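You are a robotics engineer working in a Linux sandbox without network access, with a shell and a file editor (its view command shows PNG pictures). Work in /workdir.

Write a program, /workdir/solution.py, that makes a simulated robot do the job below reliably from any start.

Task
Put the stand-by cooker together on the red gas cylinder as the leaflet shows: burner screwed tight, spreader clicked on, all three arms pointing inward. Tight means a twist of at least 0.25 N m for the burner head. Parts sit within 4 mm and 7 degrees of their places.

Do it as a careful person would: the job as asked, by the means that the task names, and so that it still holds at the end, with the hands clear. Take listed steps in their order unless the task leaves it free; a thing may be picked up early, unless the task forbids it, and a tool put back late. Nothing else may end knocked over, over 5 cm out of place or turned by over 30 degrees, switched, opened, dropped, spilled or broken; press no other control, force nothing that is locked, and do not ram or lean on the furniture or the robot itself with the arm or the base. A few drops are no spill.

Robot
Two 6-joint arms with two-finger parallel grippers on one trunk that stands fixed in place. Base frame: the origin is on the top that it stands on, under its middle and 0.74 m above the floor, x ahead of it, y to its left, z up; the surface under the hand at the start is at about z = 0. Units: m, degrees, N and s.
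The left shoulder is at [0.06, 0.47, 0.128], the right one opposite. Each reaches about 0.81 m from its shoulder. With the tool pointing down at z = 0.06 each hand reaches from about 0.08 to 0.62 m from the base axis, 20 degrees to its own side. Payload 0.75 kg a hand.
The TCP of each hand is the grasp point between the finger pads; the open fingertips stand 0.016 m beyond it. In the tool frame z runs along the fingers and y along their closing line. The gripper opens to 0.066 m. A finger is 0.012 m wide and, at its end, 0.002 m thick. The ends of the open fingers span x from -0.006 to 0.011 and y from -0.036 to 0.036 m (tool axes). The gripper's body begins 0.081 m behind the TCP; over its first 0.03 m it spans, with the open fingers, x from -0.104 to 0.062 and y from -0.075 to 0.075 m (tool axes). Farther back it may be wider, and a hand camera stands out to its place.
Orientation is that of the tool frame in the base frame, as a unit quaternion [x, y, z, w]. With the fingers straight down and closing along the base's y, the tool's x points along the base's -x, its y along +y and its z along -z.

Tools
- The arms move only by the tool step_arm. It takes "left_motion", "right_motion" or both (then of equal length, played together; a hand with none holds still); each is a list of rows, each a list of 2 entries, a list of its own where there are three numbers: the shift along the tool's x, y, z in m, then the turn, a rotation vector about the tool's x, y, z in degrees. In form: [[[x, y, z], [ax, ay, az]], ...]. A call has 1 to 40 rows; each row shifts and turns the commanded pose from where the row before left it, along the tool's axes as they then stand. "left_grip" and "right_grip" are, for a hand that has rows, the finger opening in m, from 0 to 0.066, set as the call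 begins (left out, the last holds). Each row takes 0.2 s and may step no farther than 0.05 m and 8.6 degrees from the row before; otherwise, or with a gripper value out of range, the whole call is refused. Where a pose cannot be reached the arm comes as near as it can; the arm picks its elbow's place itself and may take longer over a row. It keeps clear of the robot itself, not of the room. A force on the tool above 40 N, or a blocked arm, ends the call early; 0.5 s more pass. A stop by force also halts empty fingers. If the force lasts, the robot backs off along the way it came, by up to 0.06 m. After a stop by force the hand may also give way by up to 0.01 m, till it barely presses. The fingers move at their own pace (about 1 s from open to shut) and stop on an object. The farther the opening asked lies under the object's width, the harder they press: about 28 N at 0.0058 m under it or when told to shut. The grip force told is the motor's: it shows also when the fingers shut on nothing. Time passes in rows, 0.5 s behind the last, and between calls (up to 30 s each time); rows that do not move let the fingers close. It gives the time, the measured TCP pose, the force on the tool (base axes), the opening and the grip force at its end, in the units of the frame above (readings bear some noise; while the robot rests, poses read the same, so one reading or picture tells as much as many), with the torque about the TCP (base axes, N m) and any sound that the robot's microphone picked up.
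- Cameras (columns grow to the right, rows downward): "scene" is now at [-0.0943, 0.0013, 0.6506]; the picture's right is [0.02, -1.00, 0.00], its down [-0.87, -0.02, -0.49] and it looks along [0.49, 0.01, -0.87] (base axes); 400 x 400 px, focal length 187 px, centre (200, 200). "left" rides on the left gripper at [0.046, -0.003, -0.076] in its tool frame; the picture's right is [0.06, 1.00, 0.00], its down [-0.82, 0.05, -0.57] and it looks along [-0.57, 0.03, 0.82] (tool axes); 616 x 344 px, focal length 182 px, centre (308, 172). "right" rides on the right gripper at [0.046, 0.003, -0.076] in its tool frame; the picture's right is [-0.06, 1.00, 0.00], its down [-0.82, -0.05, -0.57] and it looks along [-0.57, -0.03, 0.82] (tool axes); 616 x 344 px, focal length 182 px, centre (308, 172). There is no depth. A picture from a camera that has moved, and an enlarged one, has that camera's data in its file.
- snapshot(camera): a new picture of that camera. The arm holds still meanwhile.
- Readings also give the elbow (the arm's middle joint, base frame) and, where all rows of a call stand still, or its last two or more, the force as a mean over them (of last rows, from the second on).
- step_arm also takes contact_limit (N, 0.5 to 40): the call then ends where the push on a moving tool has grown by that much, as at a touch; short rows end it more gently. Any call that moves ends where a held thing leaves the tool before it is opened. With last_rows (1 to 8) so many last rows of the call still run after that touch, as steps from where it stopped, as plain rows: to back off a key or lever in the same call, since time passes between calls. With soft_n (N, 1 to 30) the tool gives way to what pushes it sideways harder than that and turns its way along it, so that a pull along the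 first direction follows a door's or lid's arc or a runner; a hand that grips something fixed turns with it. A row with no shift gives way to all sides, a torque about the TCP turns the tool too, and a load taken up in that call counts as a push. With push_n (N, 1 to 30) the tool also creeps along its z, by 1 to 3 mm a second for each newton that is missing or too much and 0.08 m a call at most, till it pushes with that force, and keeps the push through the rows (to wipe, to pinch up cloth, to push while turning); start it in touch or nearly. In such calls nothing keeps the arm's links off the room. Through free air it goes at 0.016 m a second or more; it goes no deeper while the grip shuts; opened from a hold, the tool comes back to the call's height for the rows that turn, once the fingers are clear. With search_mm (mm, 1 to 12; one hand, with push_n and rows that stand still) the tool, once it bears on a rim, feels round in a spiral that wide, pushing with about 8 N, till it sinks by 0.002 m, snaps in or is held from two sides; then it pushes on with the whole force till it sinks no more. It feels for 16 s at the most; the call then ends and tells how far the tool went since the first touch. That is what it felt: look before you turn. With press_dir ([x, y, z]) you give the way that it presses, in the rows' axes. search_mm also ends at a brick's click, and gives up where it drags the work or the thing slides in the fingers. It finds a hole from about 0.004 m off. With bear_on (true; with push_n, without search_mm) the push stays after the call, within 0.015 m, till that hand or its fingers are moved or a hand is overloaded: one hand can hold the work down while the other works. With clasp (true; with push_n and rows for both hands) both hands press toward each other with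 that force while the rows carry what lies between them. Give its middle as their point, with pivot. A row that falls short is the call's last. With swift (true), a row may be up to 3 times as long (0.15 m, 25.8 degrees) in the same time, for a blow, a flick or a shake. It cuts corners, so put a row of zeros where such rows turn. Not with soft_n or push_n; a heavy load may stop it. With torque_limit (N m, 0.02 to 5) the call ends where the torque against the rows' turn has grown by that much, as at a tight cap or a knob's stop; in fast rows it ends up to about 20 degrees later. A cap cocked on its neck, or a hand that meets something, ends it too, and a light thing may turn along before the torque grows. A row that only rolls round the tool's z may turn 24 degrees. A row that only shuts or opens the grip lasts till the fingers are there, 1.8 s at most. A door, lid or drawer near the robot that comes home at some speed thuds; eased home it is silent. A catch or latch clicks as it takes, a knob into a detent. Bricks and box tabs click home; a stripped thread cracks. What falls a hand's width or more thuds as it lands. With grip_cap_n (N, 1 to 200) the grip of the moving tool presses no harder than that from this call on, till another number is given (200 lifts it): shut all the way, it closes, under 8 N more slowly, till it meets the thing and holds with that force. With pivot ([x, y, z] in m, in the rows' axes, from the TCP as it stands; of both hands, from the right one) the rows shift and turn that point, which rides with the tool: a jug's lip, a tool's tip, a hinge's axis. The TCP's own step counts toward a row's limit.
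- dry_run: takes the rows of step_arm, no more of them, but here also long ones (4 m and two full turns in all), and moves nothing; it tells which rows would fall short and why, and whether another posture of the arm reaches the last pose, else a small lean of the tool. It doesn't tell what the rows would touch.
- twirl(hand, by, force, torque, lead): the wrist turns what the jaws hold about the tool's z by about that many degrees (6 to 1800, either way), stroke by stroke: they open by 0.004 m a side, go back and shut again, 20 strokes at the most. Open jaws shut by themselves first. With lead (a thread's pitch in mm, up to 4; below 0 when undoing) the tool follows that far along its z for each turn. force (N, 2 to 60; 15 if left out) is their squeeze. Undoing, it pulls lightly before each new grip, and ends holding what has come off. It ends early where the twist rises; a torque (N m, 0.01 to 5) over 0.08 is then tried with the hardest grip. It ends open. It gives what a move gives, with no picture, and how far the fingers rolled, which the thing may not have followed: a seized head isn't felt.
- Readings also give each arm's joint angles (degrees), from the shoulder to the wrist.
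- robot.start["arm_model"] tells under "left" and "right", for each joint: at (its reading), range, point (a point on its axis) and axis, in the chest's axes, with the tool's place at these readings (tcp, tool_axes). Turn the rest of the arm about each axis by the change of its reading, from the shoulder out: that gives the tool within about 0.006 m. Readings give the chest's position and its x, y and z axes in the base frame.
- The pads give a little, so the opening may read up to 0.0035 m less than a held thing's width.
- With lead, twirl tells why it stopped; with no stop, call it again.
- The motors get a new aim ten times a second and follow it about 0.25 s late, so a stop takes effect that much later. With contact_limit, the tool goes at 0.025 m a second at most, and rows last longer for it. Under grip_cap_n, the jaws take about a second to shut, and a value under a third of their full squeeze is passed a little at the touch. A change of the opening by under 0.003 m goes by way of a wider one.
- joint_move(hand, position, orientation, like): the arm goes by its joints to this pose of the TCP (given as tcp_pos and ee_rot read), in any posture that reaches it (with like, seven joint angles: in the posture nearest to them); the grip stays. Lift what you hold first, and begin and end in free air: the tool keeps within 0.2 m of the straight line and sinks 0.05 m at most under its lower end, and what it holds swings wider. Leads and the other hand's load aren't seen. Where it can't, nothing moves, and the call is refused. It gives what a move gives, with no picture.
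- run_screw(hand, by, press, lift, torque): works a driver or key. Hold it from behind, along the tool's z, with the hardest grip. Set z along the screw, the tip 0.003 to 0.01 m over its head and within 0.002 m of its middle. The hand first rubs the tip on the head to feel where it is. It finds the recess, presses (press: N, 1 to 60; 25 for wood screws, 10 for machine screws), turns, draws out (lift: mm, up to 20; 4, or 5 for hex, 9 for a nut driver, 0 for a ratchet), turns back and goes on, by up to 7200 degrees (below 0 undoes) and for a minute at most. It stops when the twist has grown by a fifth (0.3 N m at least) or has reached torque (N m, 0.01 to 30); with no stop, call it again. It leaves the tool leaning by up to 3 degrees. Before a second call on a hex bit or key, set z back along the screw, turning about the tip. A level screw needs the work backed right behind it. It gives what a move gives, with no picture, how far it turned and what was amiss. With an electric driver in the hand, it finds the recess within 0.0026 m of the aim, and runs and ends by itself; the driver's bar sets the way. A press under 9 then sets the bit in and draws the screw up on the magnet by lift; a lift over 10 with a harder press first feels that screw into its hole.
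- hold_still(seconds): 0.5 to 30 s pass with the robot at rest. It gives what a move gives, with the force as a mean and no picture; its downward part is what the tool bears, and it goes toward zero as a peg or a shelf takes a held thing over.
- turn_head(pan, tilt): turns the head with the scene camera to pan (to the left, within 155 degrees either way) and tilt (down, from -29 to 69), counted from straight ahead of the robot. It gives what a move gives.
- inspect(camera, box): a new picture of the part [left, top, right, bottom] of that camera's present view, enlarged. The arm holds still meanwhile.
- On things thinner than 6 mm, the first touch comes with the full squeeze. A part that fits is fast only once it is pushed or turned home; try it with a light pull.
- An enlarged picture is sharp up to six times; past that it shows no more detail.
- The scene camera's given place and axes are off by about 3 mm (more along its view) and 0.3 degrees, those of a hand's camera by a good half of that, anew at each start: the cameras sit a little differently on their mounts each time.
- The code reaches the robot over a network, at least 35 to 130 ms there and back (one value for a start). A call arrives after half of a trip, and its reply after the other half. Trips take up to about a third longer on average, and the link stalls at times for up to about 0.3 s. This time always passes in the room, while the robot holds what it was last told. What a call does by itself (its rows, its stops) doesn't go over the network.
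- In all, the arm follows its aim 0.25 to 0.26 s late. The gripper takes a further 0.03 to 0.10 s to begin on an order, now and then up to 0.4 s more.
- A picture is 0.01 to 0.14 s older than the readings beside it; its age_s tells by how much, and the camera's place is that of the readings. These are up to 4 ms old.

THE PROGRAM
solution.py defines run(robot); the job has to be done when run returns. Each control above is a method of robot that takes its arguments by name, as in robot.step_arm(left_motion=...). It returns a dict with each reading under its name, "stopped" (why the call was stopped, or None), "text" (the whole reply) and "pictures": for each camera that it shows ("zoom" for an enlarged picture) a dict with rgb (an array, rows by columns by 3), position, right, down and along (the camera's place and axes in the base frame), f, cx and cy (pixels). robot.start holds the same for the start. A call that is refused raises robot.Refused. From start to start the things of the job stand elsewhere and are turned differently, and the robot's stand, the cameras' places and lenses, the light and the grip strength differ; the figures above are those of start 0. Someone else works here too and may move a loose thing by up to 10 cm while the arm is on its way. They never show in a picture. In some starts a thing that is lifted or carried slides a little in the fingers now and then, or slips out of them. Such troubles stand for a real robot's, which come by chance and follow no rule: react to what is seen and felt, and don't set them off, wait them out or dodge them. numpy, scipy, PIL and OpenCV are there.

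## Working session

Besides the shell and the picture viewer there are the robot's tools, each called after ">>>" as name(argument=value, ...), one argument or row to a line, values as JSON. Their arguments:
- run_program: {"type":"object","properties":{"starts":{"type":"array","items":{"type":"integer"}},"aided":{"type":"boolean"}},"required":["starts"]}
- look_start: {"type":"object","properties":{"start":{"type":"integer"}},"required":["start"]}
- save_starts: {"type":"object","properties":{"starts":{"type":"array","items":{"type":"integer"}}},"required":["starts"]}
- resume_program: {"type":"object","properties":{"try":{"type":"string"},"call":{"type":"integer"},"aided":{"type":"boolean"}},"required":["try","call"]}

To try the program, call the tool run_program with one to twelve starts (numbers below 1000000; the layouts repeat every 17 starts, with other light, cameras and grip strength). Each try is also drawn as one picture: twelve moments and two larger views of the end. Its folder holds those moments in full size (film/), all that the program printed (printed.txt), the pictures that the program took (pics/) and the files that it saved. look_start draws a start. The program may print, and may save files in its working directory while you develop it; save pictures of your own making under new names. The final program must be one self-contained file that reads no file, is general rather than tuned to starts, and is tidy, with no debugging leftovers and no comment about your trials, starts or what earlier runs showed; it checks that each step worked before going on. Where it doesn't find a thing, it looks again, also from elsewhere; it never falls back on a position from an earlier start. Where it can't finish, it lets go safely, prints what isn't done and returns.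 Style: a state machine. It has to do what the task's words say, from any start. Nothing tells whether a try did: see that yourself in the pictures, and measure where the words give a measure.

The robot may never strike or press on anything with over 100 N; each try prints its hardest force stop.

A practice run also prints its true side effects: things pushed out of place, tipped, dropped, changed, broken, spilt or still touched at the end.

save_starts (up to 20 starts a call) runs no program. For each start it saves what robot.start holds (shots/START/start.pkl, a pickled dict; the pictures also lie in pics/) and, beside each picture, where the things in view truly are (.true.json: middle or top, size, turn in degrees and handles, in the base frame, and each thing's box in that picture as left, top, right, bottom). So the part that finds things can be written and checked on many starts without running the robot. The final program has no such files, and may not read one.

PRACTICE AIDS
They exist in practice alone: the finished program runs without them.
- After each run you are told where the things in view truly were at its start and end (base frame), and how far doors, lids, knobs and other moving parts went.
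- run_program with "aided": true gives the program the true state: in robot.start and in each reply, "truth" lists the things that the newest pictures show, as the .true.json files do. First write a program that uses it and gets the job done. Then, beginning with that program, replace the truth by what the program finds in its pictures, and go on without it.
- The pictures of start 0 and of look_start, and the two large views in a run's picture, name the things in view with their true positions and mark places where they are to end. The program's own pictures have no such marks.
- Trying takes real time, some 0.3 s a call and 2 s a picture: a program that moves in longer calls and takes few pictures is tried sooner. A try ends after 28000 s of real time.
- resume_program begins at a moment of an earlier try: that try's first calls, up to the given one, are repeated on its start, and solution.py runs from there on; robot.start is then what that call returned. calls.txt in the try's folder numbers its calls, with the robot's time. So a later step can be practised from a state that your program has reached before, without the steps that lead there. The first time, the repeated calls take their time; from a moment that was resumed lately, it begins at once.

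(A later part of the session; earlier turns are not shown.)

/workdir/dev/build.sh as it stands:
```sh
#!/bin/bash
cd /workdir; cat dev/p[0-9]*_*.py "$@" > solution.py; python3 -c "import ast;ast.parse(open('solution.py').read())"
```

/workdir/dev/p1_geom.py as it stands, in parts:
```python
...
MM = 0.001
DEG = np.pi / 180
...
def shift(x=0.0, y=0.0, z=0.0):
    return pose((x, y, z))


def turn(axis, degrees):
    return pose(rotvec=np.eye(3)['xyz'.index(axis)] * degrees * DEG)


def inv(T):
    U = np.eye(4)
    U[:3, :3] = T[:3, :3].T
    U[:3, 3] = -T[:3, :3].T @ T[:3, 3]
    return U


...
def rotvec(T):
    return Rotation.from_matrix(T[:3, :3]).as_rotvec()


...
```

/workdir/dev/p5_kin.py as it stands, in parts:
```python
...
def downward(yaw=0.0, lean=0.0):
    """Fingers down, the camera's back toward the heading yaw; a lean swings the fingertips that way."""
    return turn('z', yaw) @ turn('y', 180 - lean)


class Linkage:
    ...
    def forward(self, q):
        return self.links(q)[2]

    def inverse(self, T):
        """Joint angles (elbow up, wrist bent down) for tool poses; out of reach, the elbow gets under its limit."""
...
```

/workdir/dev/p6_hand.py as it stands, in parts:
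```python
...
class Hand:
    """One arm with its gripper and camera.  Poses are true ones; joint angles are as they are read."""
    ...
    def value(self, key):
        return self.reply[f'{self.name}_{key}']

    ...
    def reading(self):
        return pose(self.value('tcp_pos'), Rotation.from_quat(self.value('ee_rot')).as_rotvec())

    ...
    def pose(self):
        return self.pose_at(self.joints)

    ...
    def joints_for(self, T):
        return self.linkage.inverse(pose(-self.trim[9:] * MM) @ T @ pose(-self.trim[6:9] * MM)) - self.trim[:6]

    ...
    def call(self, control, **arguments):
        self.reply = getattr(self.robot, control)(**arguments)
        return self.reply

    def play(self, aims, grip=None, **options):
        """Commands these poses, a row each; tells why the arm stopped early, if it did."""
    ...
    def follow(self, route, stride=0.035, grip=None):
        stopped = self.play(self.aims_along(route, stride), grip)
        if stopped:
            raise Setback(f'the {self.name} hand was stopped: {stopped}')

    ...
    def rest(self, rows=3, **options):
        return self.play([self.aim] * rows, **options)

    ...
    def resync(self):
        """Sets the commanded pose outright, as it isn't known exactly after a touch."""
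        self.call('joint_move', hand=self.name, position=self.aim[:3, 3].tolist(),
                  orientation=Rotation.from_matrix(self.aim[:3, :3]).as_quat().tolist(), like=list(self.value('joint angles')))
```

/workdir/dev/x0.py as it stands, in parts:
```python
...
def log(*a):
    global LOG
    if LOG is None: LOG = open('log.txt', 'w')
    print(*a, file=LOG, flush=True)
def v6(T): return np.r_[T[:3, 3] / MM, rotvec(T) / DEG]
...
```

>>> run_program(
  starts=[15,32],
)

```text
start 15: the program ran to its end; ended at 359 s after 486 calls; force stops 0; side effects: none; picture: runs/013_start15/film.png
truly, at the start (base frame, m): small gas cylinder middle [0.227, 0.068, 0.089], turned -91.0 degrees; wind shield middle [0.102, 0.261, 0.017], turned -86.0 degrees; pot support arm middle [0.122, -0.119, 0.073], turned -89.0 degrees; pot support arm middle [0.177, -0.118, 0.073], turned -89.0 degrees; pot support arm middle [0.232, -0.117, 0.073], turned -89.0 degrees; burner head middle [0.375, 0.171, 0.032], turned 52.0 degrees; flame spreader middle [0.277, 0.246, 0.014], turned 105.0 degrees; burner board middle [0.344, 0.231, 0.011], turned -87.0 degrees; arm holder middle [0.177, -0.122, 0.026], turned -89.0 degrees; stand-by cooker leaflet middle [0.537, 0.095, 0.133], turned -90.0 degrees; fresh quail egg middle [0.2, -0.255, 0.023], turned 139.0 degrees; fresh quail egg middle [0.15, -0.255, 0.023], turned 127.0 degrees; fresh quail egg middle [0.2, -0.305, 0.023], turned -177.0 degrees; upper egg tier middle [0.345, -0.295, 0.01], turned -90.0 degrees; fresh quail egg middle [0.15, -0.305, 0.023], turned 49.0 degrees; pulp egg holder middle [0.175, -0.305, 0.007], turned -90.0 degrees
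truly, at the end (base frame, m): small gas cylinder middle [0.227, 0.068, 0.089], turned -91.0 degrees; wind shield middle [0.102, 0.261, 0.017], turned -86.0 degrees; pot support arm middle [0.122, -0.119, 0.073], turned -89.0 degrees; pot support arm middle [0.177, -0.118, 0.073], turned -89.0 degrees; pot support arm middle [0.232, -0.117, 0.073], turned -89.0 degrees; burner head middle [0.375, 0.171, 0.032], turned 52.0 degrees; flame spreader middle [0.277, 0.246, 0.014], turned 105.0 degrees; arm holder middle [0.177, -0.122, 0.026], turned -89.0 degrees; fresh quail egg middle [0.2, -0.255, 0.023], turned 139.0 degrees; fresh quail egg middle [0.15, -0.255, 0.023], turned 127.0 degrees; napkin middle [0.321, 0.456, 0.017], its own corners [[0.394, 0.546, 0.005], [0.231, 0.554, 0.005], [0.228, 0.359, 0.005], [0.42, 0.359, 0.031]], 43% lying open; fresh quail egg middle [0.2, -0.305, 0.023], turned -177.0 degrees; fresh quail egg middle [0.15, -0.305, 0.023], turned 49.0 degrees; washing tray middle [0.323, 0.555, 0.02], turned -90.0 degrees; pulp egg holder middle [0.175, -0.305, 0.007], turned -90.0 degrees; upper egg tier middle [0.345, -0.295, 0.01], turned -90.0 degrees

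start 32: the program ran to its end; ended at 378 s after 486 calls; force stops 0; side effects: none; picture: runs/013_start32/film.png
truly, at the start (base frame, m): small gas cylinder middle [0.227, 0.068, 0.089], turned -91.0 degrees; wind shield middle [0.102, 0.261, 0.017], turned -86.0 degrees; pot support arm middle [0.122, -0.119, 0.073], turned -89.0 degrees; pot support arm middle [0.177, -0.118, 0.073], turned -89.0 degrees; pot support arm middle [0.232, -0.117, 0.073], turned -89.0 degrees; burner head middle [0.375, 0.171, 0.032], turned 52.0 degrees; flame spreader middle [0.277, 0.245, 0.014], turned 105.0 degrees; burner board middle [0.344, 0.231, 0.011], turned -87.0 degrees; arm holder middle [0.177, -0.122, 0.026], turned -89.0 degrees; stand-by cooker leaflet middle [0.537, 0.095, 0.133], turned -90.0 degrees; fresh quail egg middle [0.2, -0.255, 0.023], turned 139.0 degrees; fresh quail egg middle [0.15, -0.255, 0.023], turned 127.0 degrees; fresh quail egg middle [0.2, -0.305, 0.023], turned -177.0 degrees; upper egg tier middle [0.345, -0.295, 0.01], turned -90.0 degrees; fresh quail egg middle [0.15, -0.305, 0.023], turned 49.0 degrees; pulp egg holder middle [0.175, -0.305, 0.007], turned -90.0 degrees
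truly, at the end (base frame, m): small gas cylinder middle [0.227, 0.068, 0.089], turned -91.0 degrees; wind shield middle [0.102, 0.261, 0.017], turned -86.0 degrees; pot support arm middle [0.122, -0.119, 0.073], turned -89.0 degrees; pot support arm middle [0.177, -0.118, 0.073], turned -89.0 degrees; pot support arm middle [0.232, -0.117, 0.073], turned -89.0 degrees; burner head middle [0.375, 0.171, 0.032], turned 52.0 degrees; flame spreader middle [0.277, 0.245, 0.014], turned 105.0 degrees; arm holder middle [0.177, -0.122, 0.026], turned -89.0 degrees; fresh quail egg middle [0.2, -0.255, 0.023], turned 139.0 degrees; fresh quail egg middle [0.15, -0.255, 0.023], turned 127.0 degrees; napkin middle [0.321, 0.456, 0.017], its own corners [[0.394, 0.546, 0.005], [0.232, 0.553, 0.005], [0.228, 0.358, 0.005], [0.42, 0.359, 0.031]], 43% lying open; fresh quail egg middle [0.2, -0.305, 0.023], turned -177.0 degrees; fresh quail egg middle [0.15, -0.305, 0.023], turned 49.0 degrees; washing tray middle [0.323, 0.555, 0.02], turned -90.0 degrees; pulp egg holder middle [0.175, -0.305, 0.007], turned -90.0 degrees; tea towel middle [0.324, 0.65, 0.018], its own corners [[0.236, 0.744, 0.041], [0.228, 0.55, 0.006], [0.424, 0.542, 0.005], [0.412, 0.751, 0.007]], 39% lying open
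```

```bash
cd /workdir; for d in runs/013*; do cat $d/log.txt; done
```

```text
posture [ 65.19  31.18  40.54  -0.73 100.31   5.01] [ 0.1  -0.31  0.19 -0.07  0.21  0.06]
joint 4 aim - read at start -0.20919199942376565
 aim [ 0.06  0.12  0.18  0.24  0.3   0.36  0.42  0.48  0.54  0.6   0.66  0.72  0.78  0.84  0.78  0.72  0.66  0.6   0.54  0.48  0.42  0.36  0.3   0.24  0.18  0.12
  0.06  0.   -0.06 -0.12 -0.18 -0.24 -0.3  -0.36 -0.42 -0.48 -0.54 -0.6  -0.54 -0.48 -0.42 -0.36 -0.3  -0.24 -0.18 -0.12 -0.06  0.  ]
 got [ 0.05 -0.07  0.1   0.23  0.26  0.27  0.54  0.55  0.55  0.55  0.58  1.01  0.92  0.89  0.9   0.87  1.14  1.02  1.04  0.68  0.62  0.59  0.57  0.59  0.43  0.37
  0.38 -0.15 -0.16 -0.16 -0.19 -0.16 -0.15 -0.29 -0.21 -0.2  -0.2  -0.2  -0.17 -0.27 -0.42 -0.48 -0.65 -0.65 -0.8  -0.48 -0.45 -0.42]
 others max [0.11 0.56 1.   0.15 1.14 0.06]
joint 3 aim - read at start 0.1161625070248099
 aim [ 0.06  0.12  0.18  0.24  0.3   0.36  0.42  0.48  0.54  0.6   0.66  0.72  0.78  0.84  0.78  0.72  0.66  0.6   0.54  0.48  0.42  0.36  0.3   0.24  0.18  0.12
  0.06 -0.   -0.06 -0.12 -0.18 -0.24 -0.3  -0.36 -0.42 -0.48 -0.54 -0.6  -0.54 -0.48 -0.42 -0.36 -0.3  -0.24 -0.18 -0.12 -0.06 -0.  ]
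 got [-0.   -0.    0.    0.1   0.08  0.62  0.62  0.62  0.62  0.62  0.62  0.62  0.64  0.64  0.64  0.64  0.64  0.64  0.64  0.64  0.64  0.64  0.64  0.66  0.62  0.62
  0.63  0.63 -0.1  -0.1  -0.1  -0.12 -0.12 -0.05 -0.05 -0.05 -0.05 -0.05 -0.09 -0.09 -0.12 -0.12 -0.12 -0.12 -0.12 -0.12 -0.12 -0.12]
 others max [0.14 0.4  1.59 0.66 1.08 0.15]
joint 0 aim - read at start 0.060710013140209185
 aim [ 0.04  0.08  0.12  0.16  0.2   0.24  0.28  0.32  0.36  0.4   0.44  0.48  0.52  0.56  0.52  0.48  0.44  0.4   0.36  0.32  0.28  0.24  0.2   0.16  0.12  0.08
  0.04  0.   -0.04 -0.08 -0.12 -0.16 -0.2  -0.24 -0.28 -0.32 -0.36 -0.4  -0.36 -0.32 -0.28 -0.24 -0.2  -0.16 -0.12 -0.08 -0.04  0.  ]
 got [ 0.    0.23  0.26  0.33  0.32  0.32  0.34  0.38  0.4   0.38  0.38  0.39  0.53  0.55  0.55  0.56  0.55  0.57  0.56  0.56  0.41  0.38  0.33  0.25  0.24  0.24
  0.24  0.21  0.22  0.21  0.08  0.06  0.05  0.05 -0.02 -0.04 -0.11 -0.24 -0.25 -0.26 -0.26 -0.26 -0.22 -0.25 -0.11 -0.11 -0.01 -0.  ]
 others max [0.57 0.2  0.68 0.22 0.57 0.39]
joint 2 aim - read at start 1.005565602349499
 aim [ 0.08  0.16  0.24  0.32  0.4   0.48  0.56  0.64  0.72  0.8   0.88  0.96  1.04  1.12  1.04  0.96  0.88  0.8   0.72  0.64  0.56  0.48  0.4   0.32  0.24  0.16
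  0.08  0.   -0.08 -0.16 -0.24 -0.32 -0.4  -0.48 -0.56 -0.64 -0.72 -0.8  -0.72 -0.64 -0.56 -0.48 -0.4  -0.32 -0.24 -0.16 -0.08  0.  ]
 got [ 0.26  1.03  1.04  1.74  1.79  1.24  1.34  1.44  1.52  1.57  1.09  1.27  1.23  1.23  1.43  1.29  1.18  1.29  1.19  1.26  1.01  0.6   0.86  0.02 -0.03  0.32
  0.24  0.05 -0.05  0.42  0.42  0.42  0.42 -0.3  -0.1   0.21 -0.2  -0.82 -0.71 -0.66  0.09  0.24  0.37  0.34  1.    1.3   1.26  1.17]
 others max [0.15 0.27 1.79 0.33 1.03 0.24]
joint 1 aim - read at start -0.3016079188445744
 aim [ 0.2  0.4  0.6  0.8  1.   1.2  1.4  1.6  1.8  2.   2.2  2.4  2.6  2.8  2.6  2.4  2.2  2.   1.8  1.6  1.4  1.2  1.   0.8  0.6  0.4  0.2  0.  -0.2 -0.4 -0.6
 -0.8 -1.  -1.2 -1.4 -1.6 -1.8 -2.  -1.8 -1.6 -1.4 -1.2 -1.  -0.8 -0.6 -0.4 -0.2  0. ]
 got [-0.02  0.06  0.39  0.37  0.36  0.39  0.37  0.91  1.19  1.27  1.31  1.65  1.99  2.35  2.72  2.72  2.61  2.87  2.78  2.66  2.63  2.57  2.35  2.26  1.46  1.55
  1.49  1.35  0.77  0.64  0.84  0.8   0.56 -0.    0.05  0.17 -0.75 -0.84 -0.82 -0.94 -1.   -0.9  -0.91 -1.01 -0.87 -0.96 -0.82 -0.89]
 others max [0.14 2.87 1.75 0.24 1.43 0.24]
posture [ 81.61  11.09  75.05 -22.05  81.99  62.42] [ 0.05  0.9   0.07  0.08 -0.03 -0.15]
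joint 4 aim - read at start 0.029187487607217122
 aim [ 0.06  0.12  0.18  0.24  0.3   0.36  0.42  0.48  0.54  0.6   0.66  0.72  0.78  0.84  0.78  0.72  0.66  0.6   0.54  0.48  0.42  0.36  0.3   0.24  0.18  0.12
  0.06  0.   -0.06 -0.12 -0.18 -0.24 -0.3  -0.36 -0.42 -0.48 -0.54 -0.6  -0.54 -0.48 -0.42 -0.36 -0.3  -0.24 -0.18 -0.12 -0.06  0.  ]
 got [ 0.01  0.03  0.02  0.14  0.18  0.26  0.28  0.31  0.33  0.32  0.33  0.65  0.67  0.68  0.61  0.63  0.65  0.83  0.84  0.45  0.47  0.52  0.51  0.38  0.43  0.47
  0.33  0.36  0.4  -0.1  -0.1  -0.1  -0.23 -0.19  0.03  0.02 -0.19 -0.22 -0.19 -0.33 -0.31 -0.31 -0.31 -0.07 -0.08 -0.06 -0.09 -0.07]
 others max [0.14 0.66 0.22 0.48 0.84 0.49]
joint 3 aim - read at start 0.3117501747589664
 aim [ 0.06  0.12  0.18  0.24  0.3   0.36  0.42  0.48  0.54  0.6   0.66  0.72  0.78  0.84  0.78  0.72  0.66  0.6   0.54  0.48  0.42  0.36  0.3   0.24  0.18  0.12
  0.06  0.   -0.06 -0.12 -0.18 -0.24 -0.3  -0.36 -0.42 -0.48 -0.54 -0.6  -0.54 -0.48 -0.42 -0.36 -0.3  -0.24 -0.18 -0.12 -0.06  0.  ]
 got [ 0.    0.    0.    0.04  0.18  0.18  0.18  0.21  0.21  0.22  0.3   0.3   1.05  1.06  1.06  0.94  1.09  1.09  0.86  0.87  0.83  0.87  0.87  0.54  0.54  0.44
  0.41  0.42  0.42  0.42  0.18  0.18  0.19  0.19 -0.09 -0.05 -0.17 -0.28 -0.28 -0.12 -0.12 -0.25 -0.25 -0.25 -0.23 -0.23 -0.11 -0.11]
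 others max [0.16 0.17 0.38 1.09 0.52 0.19]
joint 0 aim - read at start -0.16919163373665924
 aim [ 0.04  0.08  0.12  0.16  0.2   0.24  0.28  0.32  0.36  0.4   0.44  0.48  0.52  0.56  0.52  0.48  0.44  0.4   0.36  0.32  0.28  0.24  0.2   0.16  0.12  0.08
  0.04  0.   -0.04 -0.08 -0.12 -0.16 -0.2  -0.24 -0.28 -0.32 -0.36 -0.4  -0.36 -0.32 -0.28 -0.24 -0.2  -0.16 -0.12 -0.08 -0.04  0.  ]
 got [ 0.01  0.01  0.12  0.15  0.24  0.27  0.27  0.27  0.3   0.32  0.32  0.43  0.45  0.45  0.44  0.44  0.43  0.39  0.39  0.38  0.36  0.33  0.3   0.17  0.16  0.16
  0.13  0.09  0.08  0.08 -0.01 -0.02 -0.06 -0.17 -0.17 -0.17 -0.22 -0.22 -0.22 -0.22 -0.22 -0.22 -0.22 -0.22 -0.22 -0.22 -0.11 -0.11]
 others max [0.45 0.22 0.71 0.12 0.53 0.26]
joint 1 aim - read at start 0.0148768919992186
 aim [ 0.2  0.4  0.6  0.8  1.   1.2  1.4  1.6  1.8  2.   2.2  2.4  2.6  2.8  2.6  2.4  2.2  2.   1.8  1.6  1.4  1.2  1.   0.8  0.6  0.4  0.2  0.  -0.2 -0.4 -0.6
 -0.8 -1.  -1.2 -1.4 -1.6 -1.8 -2.  -1.8 -1.6 -1.4 -1.2 -1.  -0.8 -0.6 -0.4 -0.2  0. ]
 got [ 0.    0.05  0.38  0.53  0.78  1.09  1.03  1.36  1.26  1.48  1.75  1.87  2.13  2.11  2.23  2.16  2.21  2.16  2.16  2.29  2.26  2.29  2.12  2.01  1.73  1.53
  1.52  1.01  0.84  0.78  0.46  0.48  0.08 -0.2  -0.24 -0.45 -0.77 -1.04 -1.05 -1.1  -1.11 -1.13 -1.04 -1.12 -1.14 -1.11 -0.59 -0.47]
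 others max [0.26 2.29 0.5  0.35 0.41 0.53]
t: 358.6
left_tcp_pos: [0.2014, 0.459, 0.3305]
left_ee_rot: [0.0, 1.0, -0.006, 0.01]
left_ft_force: [0.1, 0.5, -0.5]
left_moment: [-0.01, 0.0, -0.02]
left_width: 0.0662
left_gripper_force: 0.1
left_joint angles: [3.6, -37.2, 0.0, 102.1, 0.7, 114.0, 3.9]
left_elbow: [-0.0745, 0.4758, 0.4041]
right_tcp_pos: [0.1991, -0.032, 0.252]
right_ee_rot: [-0.169, 0.961, 0.038, 0.215]
right_ft_force: [-1.5, -7.3, -3.3]
right_moment: [0.22, 0.03, 0.06]
right_width: 0.0659
right_gripper_force: 0.1
right_joint angles: [81.8, 10.7, 0.0, 75.3, -22.2, 82.1, 62.5]
right_elbow: [0.0761, -0.3567, 0.4105]
right joints allow a turn about the tool's z of: [110.0, -230.0]
chest position: [0.0, 0.0001, 0.1279]
chest axes: [[1.0, 0.0, 0.0], [0.0, 1.0, 0.0], [0.0, 0.0, 1.0]]
head pan, tilt: [15.7, 63.8]
[0.1991, -0.032, 0.252] [-0.169, 0.961, 0.038, 0.215] [81.8, 10.7, 0.0, 75.3, -22.2, 82.1, 62.5]
posture [ 65.18  31.21  40.52  -0.73 100.3    5.  ] [-0.07 -0.66  0.66 -0.05  0.09 -0.  ]
joint 4 aim - read at start -0.08938512891859318
 aim [ 0.06  0.12  0.18  0.24  0.3   0.36  0.42  0.48  0.54  0.6   0.66  0.72  0.78  0.84  0.78  0.72  0.66  0.6   0.54  0.48  0.42  0.36  0.3   0.24  0.18  0.12
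  0.06  0.   -0.06 -0.12 -0.18 -0.24 -0.3  -0.36 -0.42 -0.48 -0.54 -0.6  -0.54 -0.48 -0.42 -0.36 -0.3  -0.24 -0.18 -0.12 -0.06  0.  ]
 got [-0.08 -0.02 -0.02 -0.01  0.61  0.66  0.66  0.63  0.59  0.57  0.72  0.72  0.69  0.63  0.79  0.79  1.04  0.73  1.45  1.48  1.48  0.91  0.93  0.77  0.77  0.68
  0.71  0.23  0.2   0.2   0.04  0.07  0.08  0.13  0.14 -0.25 -0.04 -0.17 -0.13 -0.17 -0.17 -0.28 -0.68 -0.71 -0.71 -0.7  -0.39 -0.01]
 others max [0.19 1.28 2.1  0.27 1.48 0.17]
joint 3 aim - read at start 0.28811557143958777
 aim [ 0.06  0.12  0.18  0.24  0.3   0.36  0.42  0.48  0.54  0.6   0.66  0.72  0.78  0.84  0.78  0.72  0.66  0.6   0.54  0.48  0.42  0.36  0.3   0.24  0.18  0.12
  0.06  0.   -0.06 -0.12 -0.18 -0.24 -0.3  -0.36 -0.42 -0.48 -0.54 -0.6  -0.54 -0.48 -0.42 -0.36 -0.3  -0.24 -0.18 -0.12 -0.06  0.  ]
 got [-0.   -0.   -0.    0.42  0.42  0.42  0.35  0.35  0.35  0.34  0.34  0.77  0.77  0.77  0.77  0.77  0.94  0.89  0.9   0.89  0.83  0.82  0.83  0.84  0.51  0.52
  0.53  0.53  0.46  0.47  0.44  0.11  0.01  0.08  0.08  0.08 -0.08 -0.53 -0.53 -0.6  -0.6  -0.6  -0.43 -0.01 -0.01 -0.01 -0.01 -0.03]
 others max [0.12 0.28 1.08 0.94 0.63 0.3 ]
joint 0 aim - read at start -0.06986049057360333
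 aim [ 0.04  0.08  0.12  0.16  0.2   0.24  0.28  0.32  0.36  0.4   0.44  0.48  0.52  0.56  0.52  0.48  0.44  0.4   0.36  0.32  0.28  0.24  0.2   0.16  0.12  0.08
  0.04  0.   -0.04 -0.08 -0.12 -0.16 -0.2  -0.24 -0.28 -0.32 -0.36 -0.4  -0.36 -0.32 -0.28 -0.24 -0.2  -0.16 -0.12 -0.08 -0.04  0.  ]
 got [ 0.01  0.01  0.02  0.08  0.13  0.18  0.18  0.19  0.19  0.28  0.44  0.48  0.5   0.5   0.5   0.5   0.51  0.51  0.55  0.55  0.39  0.33  0.32  0.27  0.21  0.09
  0.09  0.03 -0.07 -0.07 -0.07 -0.07 -0.08 -0.07 -0.07 -0.04 -0.23 -0.23 -0.23 -0.23 -0.22 -0.22 -0.22 -0.17 -0.07 -0.06  0.05  0.05]
 others max [0.55 0.25 0.99 0.18 0.42 0.54]
joint 2 aim - read at start -0.046258569821588935
 aim [ 0.08  0.16  0.24  0.32  0.4   0.48  0.56  0.64  0.72  0.8   0.88  0.96  1.04  1.12  1.04  0.96  0.88  0.8   0.72  0.64  0.56  0.48  0.4   0.32  0.24  0.16
  0.08  0.   -0.08 -0.16 -0.24 -0.32 -0.4  -0.48 -0.56 -0.64 -0.72 -0.8  -0.72 -0.64 -0.56 -0.48 -0.4  -0.32 -0.24 -0.16 -0.08  0.  ]
 got [ 0.   -0.09 -0.4  -0.53 -0.6  -0.56  0.31  0.28  0.36  0.3   0.26  0.26  1.19  1.13  1.06  1.06  0.27  0.23 -0.23  0.22  0.26  0.48 -0.13 -0.21 -0.16 -1.31
 -1.23 -1.23 -0.01 -0.01 -0.01 -0.47 -1.18 -1.28 -1.47 -1.18 -0.84 -0.85 -0.89 -0.93 -0.87 -0.42 -1.01 -0.99 -1.03 -1.06 -0.68 -0.03]
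 others max [0.17 0.31 1.47 0.46 1.08 0.47]
joint 1 aim - read at start -0.35942181514292315
 aim [ 0.2  0.4  0.6  0.8  1.   1.2  1.4  1.6  1.8  2.   2.2  2.4  2.6  2.8  2.6  2.4  2.2  2.   1.8  1.6  1.4  1.2  1.   0.8  0.6  0.4  0.2  0.  -0.2 -0.4 -0.6
 -0.8 -1.  -1.2 -1.4 -1.6 -1.8 -2.  -1.8 -1.6 -1.4 -1.2 -1.  -0.8 -0.6 -0.4 -0.2  0. ]
 got [ 0.04 -0.11  0.08  0.32  0.46  0.81  0.85  0.87  0.76  1.19  1.2   1.2   1.23  2.77  2.66  2.69  2.79  2.81  2.81  2.56  2.55  2.65  2.15  2.29  1.81  1.71
  1.54  0.87  0.93  0.46  0.56  0.48  0.5   0.13 -0.01 -0.61 -0.54 -0.88 -1.16 -1.24 -1.1  -1.11 -1.21 -1.12 -1.19 -0.86 -0.72 -0.73]
 others max [0.17 2.81 1.62 0.24 1.37 0.41]
posture [ 81.59  11.12  75.05 -22.05  81.95  62.41] [ 0.14  0.9  -0.36 -0.14  0.36 -0.1 ]
joint 4 aim - read at start -0.3576568587212279
 aim [ 0.06  0.12  0.18  0.24  0.3   0.36  0.42  0.48  0.54  0.6   0.66  0.72  0.78  0.84  0.78  0.72  0.66  0.6   0.54  0.48  0.42  0.36  0.3   0.24  0.18  0.12
  0.06  0.   -0.06 -0.12 -0.18 -0.24 -0.3  -0.36 -0.42 -0.48 -0.54 -0.6  -0.54 -0.48 -0.42 -0.36 -0.3  -0.24 -0.18 -0.12 -0.06  0.  ]
 got [-0.06 -0.05 -0.13 -0.12 -0.12 -0.32 -0.24 -0.32  0.37  0.23  0.27  0.28  0.37  0.27  0.28  0.31  0.32  0.34  0.37  0.39  0.45  0.5   0.52  0.56  0.47 -0.07
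 -0.14 -0.13 -0.13 -0.23 -0.23 -0.21 -0.17 -0.1  -0.39 -0.4  -0.37 -0.48 -0.45 -0.5  -0.49 -0.49 -0.7  -0.82 -0.77 -0.76 -0.77 -0.42]
 others max [0.17 0.68 0.68 0.24 0.82 0.52]
joint 3 aim - read at start 0.23761592736564552
 aim [ 0.06  0.12  0.18  0.24  0.3   0.36  0.42  0.48  0.54  0.6   0.66  0.72  0.78  0.84  0.78  0.72  0.66  0.6   0.54  0.48  0.42  0.36  0.3   0.24  0.18  0.12
  0.06  0.   -0.06 -0.12 -0.18 -0.24 -0.3  -0.36 -0.42 -0.48 -0.54 -0.6  -0.54 -0.48 -0.42 -0.36 -0.3  -0.24 -0.18 -0.12 -0.06  0.  ]
 got [-0.    0.    0.    0.   -0.   -0.01  0.03  0.03  0.53  0.64  0.64  0.68  0.68  0.68  0.68  0.66  0.66  0.66  0.66  0.66  0.41  0.41  0.41  0.41  0.36  0.42
  0.18  0.18  0.18  0.18 -0.1  -0.05 -0.05 -0.05 -0.05 -0.44 -0.43 -0.43 -0.43 -0.43 -0.47 -0.47 -0.47 -0.47 -0.47 -0.47 -0.49 -0.49]
 others max [0.1  0.18 0.24 0.68 0.32 0.12]
joint 0 aim - read at start -0.2782010920246307
 aim [ 0.04  0.08  0.12  0.16  0.2   0.24  0.28  0.32  0.36  0.4   0.44  0.48  0.52  0.56  0.52  0.48  0.44  0.4   0.36  0.32  0.28  0.24  0.2   0.16  0.12  0.08
  0.04  0.   -0.04 -0.08 -0.12 -0.16 -0.2  -0.24 -0.28 -0.32 -0.36 -0.4  -0.36 -0.32 -0.28 -0.24 -0.2  -0.16 -0.12 -0.08 -0.04  0.  ]
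 got [ 0.03  0.1   0.13  0.12  0.12  0.12  0.22  0.22  0.23  0.29  0.43  0.39  0.43  0.47  0.46  0.46  0.46  0.43  0.4   0.4   0.23  0.23  0.23  0.21  0.21  0.21
  0.16  0.07 -0.07 -0.07 -0.07 -0.04 -0.09 -0.07 -0.08 -0.15 -0.15 -0.22 -0.22 -0.22 -0.22 -0.22 -0.22 -0.22 -0.2  -0.15 -0.13 -0.12]
 others max [0.47 0.15 0.34 0.31 0.59 0.27]
joint 1 aim - read at start 0.016205245901677046
 aim [ 0.2  0.4  0.6  0.8  1.   1.2  1.4  1.6  1.8  2.   2.2  2.4  2.6  2.8  2.6  2.4  2.2  2.   1.8  1.6  1.4  1.2  1.   0.8  0.6  0.4  0.2  0.  -0.2 -0.4 -0.6
 -0.8 -1.  -1.2 -1.4 -1.6 -1.8 -2.  -1.8 -1.6 -1.4 -1.2 -1.  -0.8 -0.6 -0.4 -0.2  0. ]
 got [ 0.06 -0.    0.27  0.39  0.61  0.93  1.14  1.16  1.36  1.61  1.7   2.07  2.11  2.35  2.4   2.44  2.49  2.42  2.35  2.35  2.34  2.31  1.97  1.96  1.89  1.59
  1.41  1.3   0.88  0.64  0.33  0.15  0.02 -0.09 -0.16 -0.62 -0.88 -0.88 -0.89 -0.84 -0.93 -0.92 -0.92 -1.01 -0.92 -0.91 -0.79 -0.12]
 others max [0.12 2.49 0.21 0.41 0.5  0.56]
t: 378.4
left_tcp_pos: [0.1981, 0.4601, 0.327]
left_ee_rot: [0.0, 1.0, -0.008, 0.008]
left_ft_force: [0.9, 0.5, 0.7]
left_moment: [0.0, 0.0, 0.01]
left_width: 0.0658
left_gripper_force: 0.1
left_joint angles: [2.7, -37.9, 0.0, 103.2, 1.0, 113.8, 3.1]
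left_elbow: [-0.0758, 0.4784, 0.4005]
right_tcp_pos: [0.1994, -0.031, 0.2511]
right_ee_rot: [-0.168, 0.961, 0.036, 0.216]
right_ft_force: [-0.6, -7.4, -3.4]
right_moment: [0.12, -0.1, 0.06]
right_width: 0.0661
right_gripper_force: 0.1
right_joint angles: [81.8, 11.0, 0.0, 75.1, -22.4, 82.3, 62.7]
right_elbow: [0.0791, -0.3579, 0.4092]
right joints allow a turn about the tool's z of: [110.0, -230.0]
chest position: [-0.0001, 0.0, 0.128]
chest axes: [[1.0, 0.0, 0.0], [0.0, 1.0, 0.0], [0.0, 0.0, 1.0]]
head pan, tilt: [13.8, 58.1]
[0.1994, -0.031, 0.2511] [-0.168, 0.961, 0.036, 0.216] [81.8, 11.0, 0.0, 75.1, -22.4, 82.3, 62.7]
```

```bash
cd /workdir; cat > dev/x3.py <<'EOF'
def run(robot):
    L, R = Hand(robot, 'left'), Hand(robot, 'right')
    L.follow([L.PARK])
    h = R
    T = pose([0.28, 0.0, 0.25]) @ downward(60, 8)
    q0 = h.joints_for(T); h.follow([q0]); h.rest(4); T = h.aim
    def rec(name, f, n):
        o = []; t0 = h.reply['t']
        for k in range(n):
            f(k); o.append(np.r_[v6(inv(h.aim) @ h.reading), h.joints - h.linkage.inverse(h.aim)])
        log(name, 'dt', (h.reply['t'] - t0) / n); log(np.array(o))
    rec('zero', lambda k: h.rest(1), 8)
    rec('tiny', lambda k: h.play([T @ shift(0, 0, 1e-5 * (-1) ** k)]), 10)
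    rec('0.3mm', lambda k: h.play([T @ shift(0, 0, 3e-4 * (-1) ** k)]), 10)
    rec('0.3mm+rest', lambda k: h.play([T @ shift(0, 0, 3e-4 * (-1) ** k)] * 5), 10)
    rec('jm', lambda k: h.resync(), 10)
    q = h.linkage.inverse(h.aim)
    def ramp(j, d):
        q[j] += d; h.aim = h.linkage.forward(q); h.resync()
    rec('jm ramp4', lambda k: ramp(4, 0.08), 12)
    rec('jm ramp1', lambda k: ramp(1, 0.25), 10)
    log(h.reply['text'])
EOF
dev/build.sh dev/x0.py dev/x3.py
```

```text
(no output)
```

>>> run_program(
  starts=[15],
  aided=true,
)

```text
start 15: the program ran to its end; ended at 70 s after 73 calls; force stops 0; side effects: none; picture: runs/014_start15/film.png
truly, at the start (base frame, m): small gas cylinder middle [0.227, 0.068, 0.089], turned -91.0 degrees; wind shield middle [0.102, 0.261, 0.017], turned -86.0 degrees; pot support arm middle [0.122, -0.119, 0.073], turned -89.0 degrees; pot support arm middle [0.177, -0.118, 0.073], turned -89.0 degrees; pot support arm middle [0.232, -0.117, 0.073], turned -89.0 degrees; burner head middle [0.375, 0.171, 0.032], turned 52.0 degrees; flame spreader middle [0.277, 0.246, 0.014], turned 105.0 degrees; burner board middle [0.344, 0.231, 0.011], turned -87.0 degrees; arm holder middle [0.177, -0.122, 0.026], turned -89.0 degrees; stand-by cooker leaflet middle [0.537, 0.095, 0.133], turned -90.0 degrees; fresh quail egg middle [0.2, -0.255, 0.023], turned 139.0 degrees; fresh quail egg middle [0.15, -0.255, 0.023], turned 127.0 degrees; fresh quail egg middle [0.2, -0.305, 0.023], turned -177.0 degrees; upper egg tier middle [0.345, -0.295, 0.01], turned -90.0 degrees; fresh quail egg middle [0.15, -0.305, 0.023], turned 49.0 degrees; pulp egg holder middle [0.175, -0.305, 0.007], turned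 -90.0 degrees
truly, at the end (base frame, m): small gas cylinder middle [0.227, 0.068, 0.089], turned -91.0 degrees; wind shield middle [0.102, 0.261, 0.017], turned -86.0 degrees; pot support arm middle [0.122, -0.119, 0.073], turned -89.0 degrees; pot support arm middle [0.177, -0.118, 0.073], turned -89.0 degrees; pot support arm middle [0.232, -0.117, 0.073], turned -89.0 degrees; burner head middle [0.375, 0.171, 0.032], turned 52.0 degrees; flame spreader middle [0.277, 0.246, 0.014], turned 105.0 degrees; arm holder middle [0.177, -0.122, 0.026], turned -89.0 degrees; stand-by cooker leaflet middle [0.537, 0.095, 0.133], turned -90.0 degrees; burner board middle [0.344, 0.231, 0.011], turned -87.0 degrees; fresh quail egg middle [0.2, -0.255, 0.023], turned 139.0 degrees; napkin middle [0.321, 0.456, 0.017], its own corners [[0.394, 0.546, 0.005], [0.231, 0.554, 0.005], [0.228, 0.359, 0.005], [0.42, 0.359, 0.031]], 43% lying open; fresh quail egg middle [0.15, -0.255, 0.023], turned 127.0 degrees; washing tray middle [0.323, 0.555, 0.02], turned -90.0 degrees; fresh quail egg middle [0.2, -0.305, 0.023], turned -177.0 degrees; upper egg tier middle [0.345, -0.295, 0.01], turned -90.0 degrees
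```

```bash
cd /workdir; for d in runs/014*; do cat $d/log.txt; done
```

```text
zero dt 0.7749999999999999
[[ 2.31 -1.15 -3.66  0.12  0.25  0.23 -0.06 -0.31 -0.15 -0.09  0.72  0.14]
 [ 2.3  -1.15 -3.76  0.12  0.25  0.23 -0.06 -0.3  -0.19 -0.09  0.75  0.14]
 [ 2.21 -1.1  -3.74  0.12  0.25  0.23 -0.06 -0.27 -0.25 -0.09  0.77  0.15]
 [ 2.08 -1.14 -3.73  0.12  0.25  0.23 -0.07 -0.22 -0.33 -0.09  0.81  0.14]
 [ 1.63 -1.25 -3.97  0.18  0.15  0.23 -0.06 -0.16 -0.49 -0.16  0.81  0.13]
 [ 1.64 -1.25 -3.87  0.18  0.15  0.23 -0.06 -0.17 -0.45 -0.16  0.78  0.13]
 [ 1.56 -1.2  -3.85  0.18  0.15  0.23 -0.05 -0.14 -0.5  -0.16  0.8   0.14]
 [ 1.52 -1.29 -3.75  0.18  0.15  0.23 -0.06 -0.13 -0.49 -0.16  0.79  0.13]]
tiny dt 0.7799999999999999
[[ 1.54 -1.29 -3.66  0.18  0.15  0.23 -0.06 -0.15 -0.45 -0.16  0.76  0.13]
 [ 1.45 -1.24 -3.63  0.18  0.15  0.23 -0.06 -0.11 -0.5  -0.16  0.78  0.13]
 [ 1.46 -1.24 -3.55  0.18  0.15  0.23 -0.06 -0.13 -0.47 -0.16  0.75  0.13]
 [ 1.38 -1.19 -3.52  0.18  0.15  0.23 -0.05 -0.09 -0.52 -0.16  0.77  0.14]
 [ 1.39 -1.19 -3.44  0.18  0.15  0.23 -0.05 -0.1  -0.48 -0.16  0.75  0.14]
 [ 1.39 -1.19 -3.42  0.18  0.15  0.23 -0.05 -0.11 -0.47 -0.16  0.74  0.14]
 [ 1.31 -1.22 -3.02  0.18  0.15  0.23 -0.06 -0.11 -0.4  -0.16  0.67  0.13]
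 [ 1.31 -1.22 -3.    0.18  0.15  0.23 -0.06 -0.11 -0.39 -0.16  0.66  0.13]
 [ 1.33 -1.22 -2.92  0.24  0.05  0.32 -0.03 -0.25 -0.13 -0.24  0.44  0.25]
 [ 1.24 -1.17 -2.89  0.24  0.05  0.32 -0.02 -0.21 -0.18 -0.24  0.46  0.25]]
0.3mm dt 0.78
[[ 1.25 -1.17 -3.1   0.24  0.05  0.32 -0.02 -0.21 -0.23 -0.24  0.51  0.25]
 [ 1.25 -1.17 -2.5   0.24  0.05  0.32 -0.02 -0.25 -0.04 -0.24  0.36  0.25]
 [ 0.98 -1.16 -3.47  0.14 -0.01  0.33 -0.06 -0.16 -0.38 -0.14  0.55  0.24]
 [ 0.89 -1.11 -2.85  0.14 -0.01  0.33 -0.06 -0.17 -0.25 -0.14  0.42  0.24]
 [-0.11 -0.73 -3.01  0.14 -0.01  0.33 -0.02  0.23 -1.01 -0.15  0.77  0.27]
 [-0.12 -0.73 -2.51  0.14 -0.01  0.33 -0.02  0.21 -0.86 -0.15  0.65  0.27]
 [-0.22 -0.5  -2.29  0.24  0.05  0.32  0.04  0.32 -1.02 -0.25  0.77  0.31]
 [ 0.09 -0.82 -0.62  0.29  0.2   0.32  0.01  0.28 -0.63 -0.27  0.57  0.28]
 [ 0.74 -0.56  2.32  0.21  0.56  0.23  0.    0.3  -0.09 -0.16  0.36  0.2 ]
 [ 0.85 -0.49  1.7   0.21  0.57  0.28  0.01  0.32 -0.24 -0.16  0.5   0.27]]
0.3mm+rest dt 1.6099999999999999
[[ 0.88 -0.4   0.99  0.16  0.4   0.23  0.01  0.14 -0.05 -0.13  0.33  0.22]
 [ 0.65 -0.67 -0.6   0.23  0.3   0.32  0.01  0.2  -0.47 -0.21  0.59  0.29]
 [ 0.5  -0.71 -1.28  0.23  0.3   0.32  0.01  0.3  -0.79 -0.21  0.81  0.28]
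 [ 0.51 -0.71 -0.58  0.29  0.2   0.32  0.03  0.12 -0.33 -0.28  0.44  0.3 ]
 [ 0.43 -0.66 -1.17  0.28  0.21  0.22  0.03  0.2  -0.59 -0.27  0.62  0.2 ]
 [ 0.44 -0.66 -0.47  0.28  0.21  0.22  0.03  0.15 -0.36 -0.27  0.44  0.2 ]
 [-0.06 -0.58 -0.8   0.24  0.05  0.22  0.03  0.15 -0.43 -0.24  0.34  0.2 ]
 [-0.05 -0.58 -0.1   0.24  0.05  0.22  0.03  0.1  -0.19 -0.24  0.17  0.2 ]
 [ 0.   -0.5  -0.7   0.24  0.05  0.22  0.04  0.12 -0.36 -0.24  0.3   0.21]
 [ 0.47 -0.03  0.44  0.22  0.3   0.22  0.08  0.22 -0.31 -0.21  0.41  0.26]]
jm dt 0.7800000000000005
[[ 0.62  0.35  3.24  0.1   0.51  0.13  0.06  0.24  0.21 -0.06  0.07  0.19]
 [ 0.66  0.35  3.54  0.14  0.66  0.13  0.07  0.41 -0.04 -0.09  0.31  0.19]
 [ 0.69  0.35  3.74  0.14  0.66  0.13  0.07  0.39  0.04 -0.09  0.25  0.19]
 [ 0.78  0.66  3.93  0.14  0.66  0.13  0.11  0.35  0.14 -0.1   0.19  0.23]
 [ 0.8   0.66  4.13  0.14  0.66  0.13  0.11  0.33  0.22 -0.1   0.13  0.23]
 [ 0.83  0.66  4.32  0.08  0.76  0.13  0.08  0.42  0.08 -0.03  0.26  0.22]
 [ 0.86  0.43  4.62  0.15  0.66  0.23  0.09  0.26  0.43 -0.1  -0.02  0.31]
 [ 0.87  0.43  4.72  0.15  0.66  0.23  0.09  0.25  0.47 -0.1  -0.05  0.31]
 [ 0.82  0.48  4.93  0.15  0.66  0.23  0.09  0.26  0.49 -0.1  -0.08  0.31]
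 [ 0.79  0.4   5.14  0.15  0.66  0.23  0.08  0.25  0.55 -0.1  -0.13  0.3 ]]
jm ramp4 dt 0.7833333333333332
[[ 0.32  0.52  5.06  0.08  0.68  0.23  0.06  0.45  0.18 -0.03  0.06  0.3 ]
 [ 0.05  0.55  5.16  0.08  0.6   0.23  0.06  0.44  0.22 -0.03 -0.05  0.3 ]
 [ 0.67  0.58  7.46  0.15  0.84  0.13  0.09  0.38  0.78 -0.08 -0.31  0.22]
 [ 0.85  0.58  7.6   0.08  0.85  0.13  0.07  0.31  0.92 -0.01 -0.37  0.21]
 [ 0.57  0.61  7.7   0.08  0.77  0.13  0.07  0.3   0.96 -0.01 -0.48  0.21]
 [ 0.29  0.63  7.7   0.07  0.7   0.13  0.07  0.3   0.96 -0.01 -0.56  0.21]
 [ 0.23  0.28  7.57  0.1   0.77  0.13  0.04  0.42  0.72 -0.04 -0.36  0.17]
 [ 1.11  0.19  7.22  0.18  1.01  0.18  0.06  0.42  0.65 -0.1  -0.05  0.24]
 [ 0.83  0.22  7.32  0.18  0.93  0.18  0.06  0.41  0.69 -0.1  -0.16  0.24]
 [ 0.56  0.24  7.42  0.17  0.85  0.18  0.06  0.4   0.73 -0.1  -0.26  0.24]
 [ 0.28  0.27  7.52  0.16  0.77  0.18  0.06  0.39  0.76 -0.1  -0.37  0.24]
 [ 0.6   0.3   7.64  0.14  0.95  0.18  0.05  0.49  0.62 -0.06 -0.15  0.24]]
jm ramp1 dt 0.7799999999999997
[[ 0.85  0.31  6.35  0.06  0.8   0.19  0.03  0.28  0.74  0.01 -0.22  0.23]
 [ 1.02  0.41  5.88  0.08  0.7   0.19  0.05  0.13  0.91 -0.02 -0.33  0.25]
 [ 1.31  0.28  4.59  0.06  0.46  0.19  0.04 -0.21  1.27 -0.02 -0.6   0.25]
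 [ 1.08  0.57  7.07  0.08  1.03  0.09  0.06  0.46  0.56  0.01  0.02  0.17]
 [ 1.    0.5   5.31 -0.04  0.73  0.1   0.02  0.2   0.68  0.11 -0.16  0.15]
 [ 0.98  0.57  4.55  0.04  0.53  0.1   0.06  0.02  0.85  0.01 -0.33  0.17]
 [ 1.58 -0.44  7.25  0.28  0.97  0.19  0.03  0.17  1.11 -0.2  -0.29  0.2 ]
 [ 1.2  -0.36  5.21  0.26  0.72  0.19  0.04  0.13  0.79 -0.2  -0.18  0.21]
 [ 1.31  0.44  6.74  0.15  1.08  0.1   0.07  0.46  0.5  -0.05  0.13  0.17]
 [ 0.92  0.27  6.41  0.07  0.93  0.1   0.02  0.42  0.5   0.02  0.01  0.14]]
t: 69.8
left_tcp_pos: [0.2004, 0.4579, 0.3276]
left_ee_rot: [-0.003, 1.0, -0.007, 0.01]
left_ft_force: [0.4, -0.3, 0.6]
left_moment: [0.04, 0.03, 0.0]
left_width: 0.0662
left_gripper_force: 0.1
left_joint angles: [3.8, -37.6, 0.0, 102.9, 0.8, 113.6, 4.4]
left_elbow: [-0.0763, 0.481, 0.4047]
right_tcp_pos: [0.2802, 0.0011, 0.2208]
right_ee_rot: [-0.499, 0.866, 0.013, 0.029]
right_ft_force: [-4.7, -10.7, -4.5]
right_moment: [0.09, -0.04, 0.05]
right_width: 0.0659
right_gripper_force: 0.1
right_joint angles: [65.2, 34.2, 0.0, 40.9, -0.8, 101.4, 5.2]
right_elbow: [0.1521, -0.2701, 0.3426]
chest position: [0.0, 0.0001, 0.1279]
chest axes: [[1.0, 0.0, 0.0], [0.0, 1.0, 0.0], [0.0, 0.0, 1.0]]
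head pan, tilt: [15.7, 63.8]
```

```bash
cd /workdir; cat > dev/x3.py <<'EOF'
def run(robot):
    L, R = Hand(robot, 'left'), Hand(robot, 'right')
    L.follow([L.PARK])
    h = R
    T = pose([0.28, 0.0, 0.25]) @ downward(60, 8)
    q0 = h.joints_for(T); h.follow([q0]); T = h.aim
    def rec(name, f, n):
        o = []; log(name)
        for k in range(n):
            f(k)
            raw = np.array(h.value('joint angles'))[[0, 1, 3, 4, 5, 6]]
            F = np.array(h.value('ft_force')); M = np.array(h.value('moment'))
            P = h.linkage.forward(raw)
            tau = []
            for j in range(6):
                D = h.linkage.forward(raw + np.eye(6)[j] * 0.01)
                tau.append((F @ (D[:3, 3] - P[:3, 3]) + M @ rotvec(D @ inv(P))) / (0.01 * DEG))
            log(f"{h.reply['t']:5.1f}", (turn('z', -65) @ pose((h.reading[:3, 3] - h.aim[:3, 3]) / MM))[:3, 3].round(1), (raw - h.linkage.inverse(h.aim))[:5].round(1), np.round(tau, 2)[:5], (np.array(h.value('elbow'))[2] / MM).round(1))
    rec('zero', lambda k: h.rest(1), 10)
    rec('hold', lambda k: h.call('hold_still', seconds=10), 3)
    rec('0.3mm', lambda k: h.play([T @ shift(0, 0, 3e-4 * (-1) ** k)]), 30)
    rec('zero', lambda k: h.rest(1), 5)
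    rec('down', lambda k: h.play([shift(0, 0, -0.001 * k) @ T]), 20)
    rec('zero', lambda k: h.rest(1), 5)
    rec('up', lambda k: h.play([shift(0, 0, -0.02 + 0.001 * k) @ T]), 20)
    rec('zero', lambda k: h.rest(1), 5)
EOF
dev/build.sh dev/x0.py dev/x3.py
```

```text
(no output)
```

>>> run_program(
  starts=[15],
  aided=true,
)

```text
start 15: the program ran to its end; ended at 112 s after 100 calls; force stops 0; side effects: none; picture: runs/015_start15/film.png
truly, at the start (base frame, m): small gas cylinder middle [0.227, 0.068, 0.089], turned -91.0 degrees; wind shield middle [0.102, 0.261, 0.017], turned -86.0 degrees; pot support arm middle [0.122, -0.119, 0.073], turned -89.0 degrees; pot support arm middle [0.177, -0.118, 0.073], turned -89.0 degrees; pot support arm middle [0.232, -0.117, 0.073], turned -89.0 degrees; burner head middle [0.375, 0.171, 0.032], turned 52.0 degrees; flame spreader middle [0.277, 0.246, 0.014], turned 105.0 degrees; burner board middle [0.344, 0.231, 0.011], turned -87.0 degrees; arm holder middle [0.177, -0.122, 0.026], turned -89.0 degrees; stand-by cooker leaflet middle [0.537, 0.095, 0.133], turned -90.0 degrees; fresh quail egg middle [0.2, -0.255, 0.023], turned 139.0 degrees; fresh quail egg middle [0.15, -0.255, 0.023], turned 127.0 degrees; fresh quail egg middle [0.2, -0.305, 0.023], turned -177.0 degrees; upper egg tier middle [0.345, -0.295, 0.01], turned -90.0 degrees; fresh quail egg middle [0.15, -0.305, 0.023], turned 49.0 degrees; pulp egg holder middle [0.175, -0.305, 0.007], turned -90.0 degrees
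truly, at the end (base frame, m): small gas cylinder middle [0.227, 0.068, 0.089], turned -91.0 degrees; wind shield middle [0.102, 0.261, 0.017], turned -86.0 degrees; pot support arm middle [0.122, -0.119, 0.073], turned -89.0 degrees; pot support arm middle [0.177, -0.118, 0.073], turned -89.0 degrees; pot support arm middle [0.232, -0.117, 0.073], turned -89.0 degrees; burner head middle [0.375, 0.171, 0.032], turned 52.0 degrees; flame spreader middle [0.277, 0.246, 0.014], turned 105.0 degrees; arm holder middle [0.177, -0.122, 0.026], turned -89.0 degrees; stand-by cooker leaflet middle [0.537, 0.095, 0.133], turned -90.0 degrees; napkin middle [0.321, 0.456, 0.017], its own corners [[0.394, 0.546, 0.005], [0.231, 0.554, 0.005], [0.228, 0.359, 0.005], [0.42, 0.359, 0.031]], 43% lying open; burner board middle [0.344, 0.231, 0.011], turned -87.0 degrees; fresh quail egg middle [0.2, -0.255, 0.023], turned 139.0 degrees; washing tray middle [0.323, 0.555, 0.02], turned -90.0 degrees; fresh quail egg middle [0.15, -0.255, 0.023], turned 127.0 degrees; tea towel middle [0.323, 0.65, 0.018], its own corners [[0.236, 0.744, 0.041], [0.228, 0.55, 0.006], [0.423, 0.542, 0.005], [0.411, 0.751, 0.007]], 39% lying open; fresh quail egg middle [0.2, -0.305, 0.023], turned -177.0 degrees
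```

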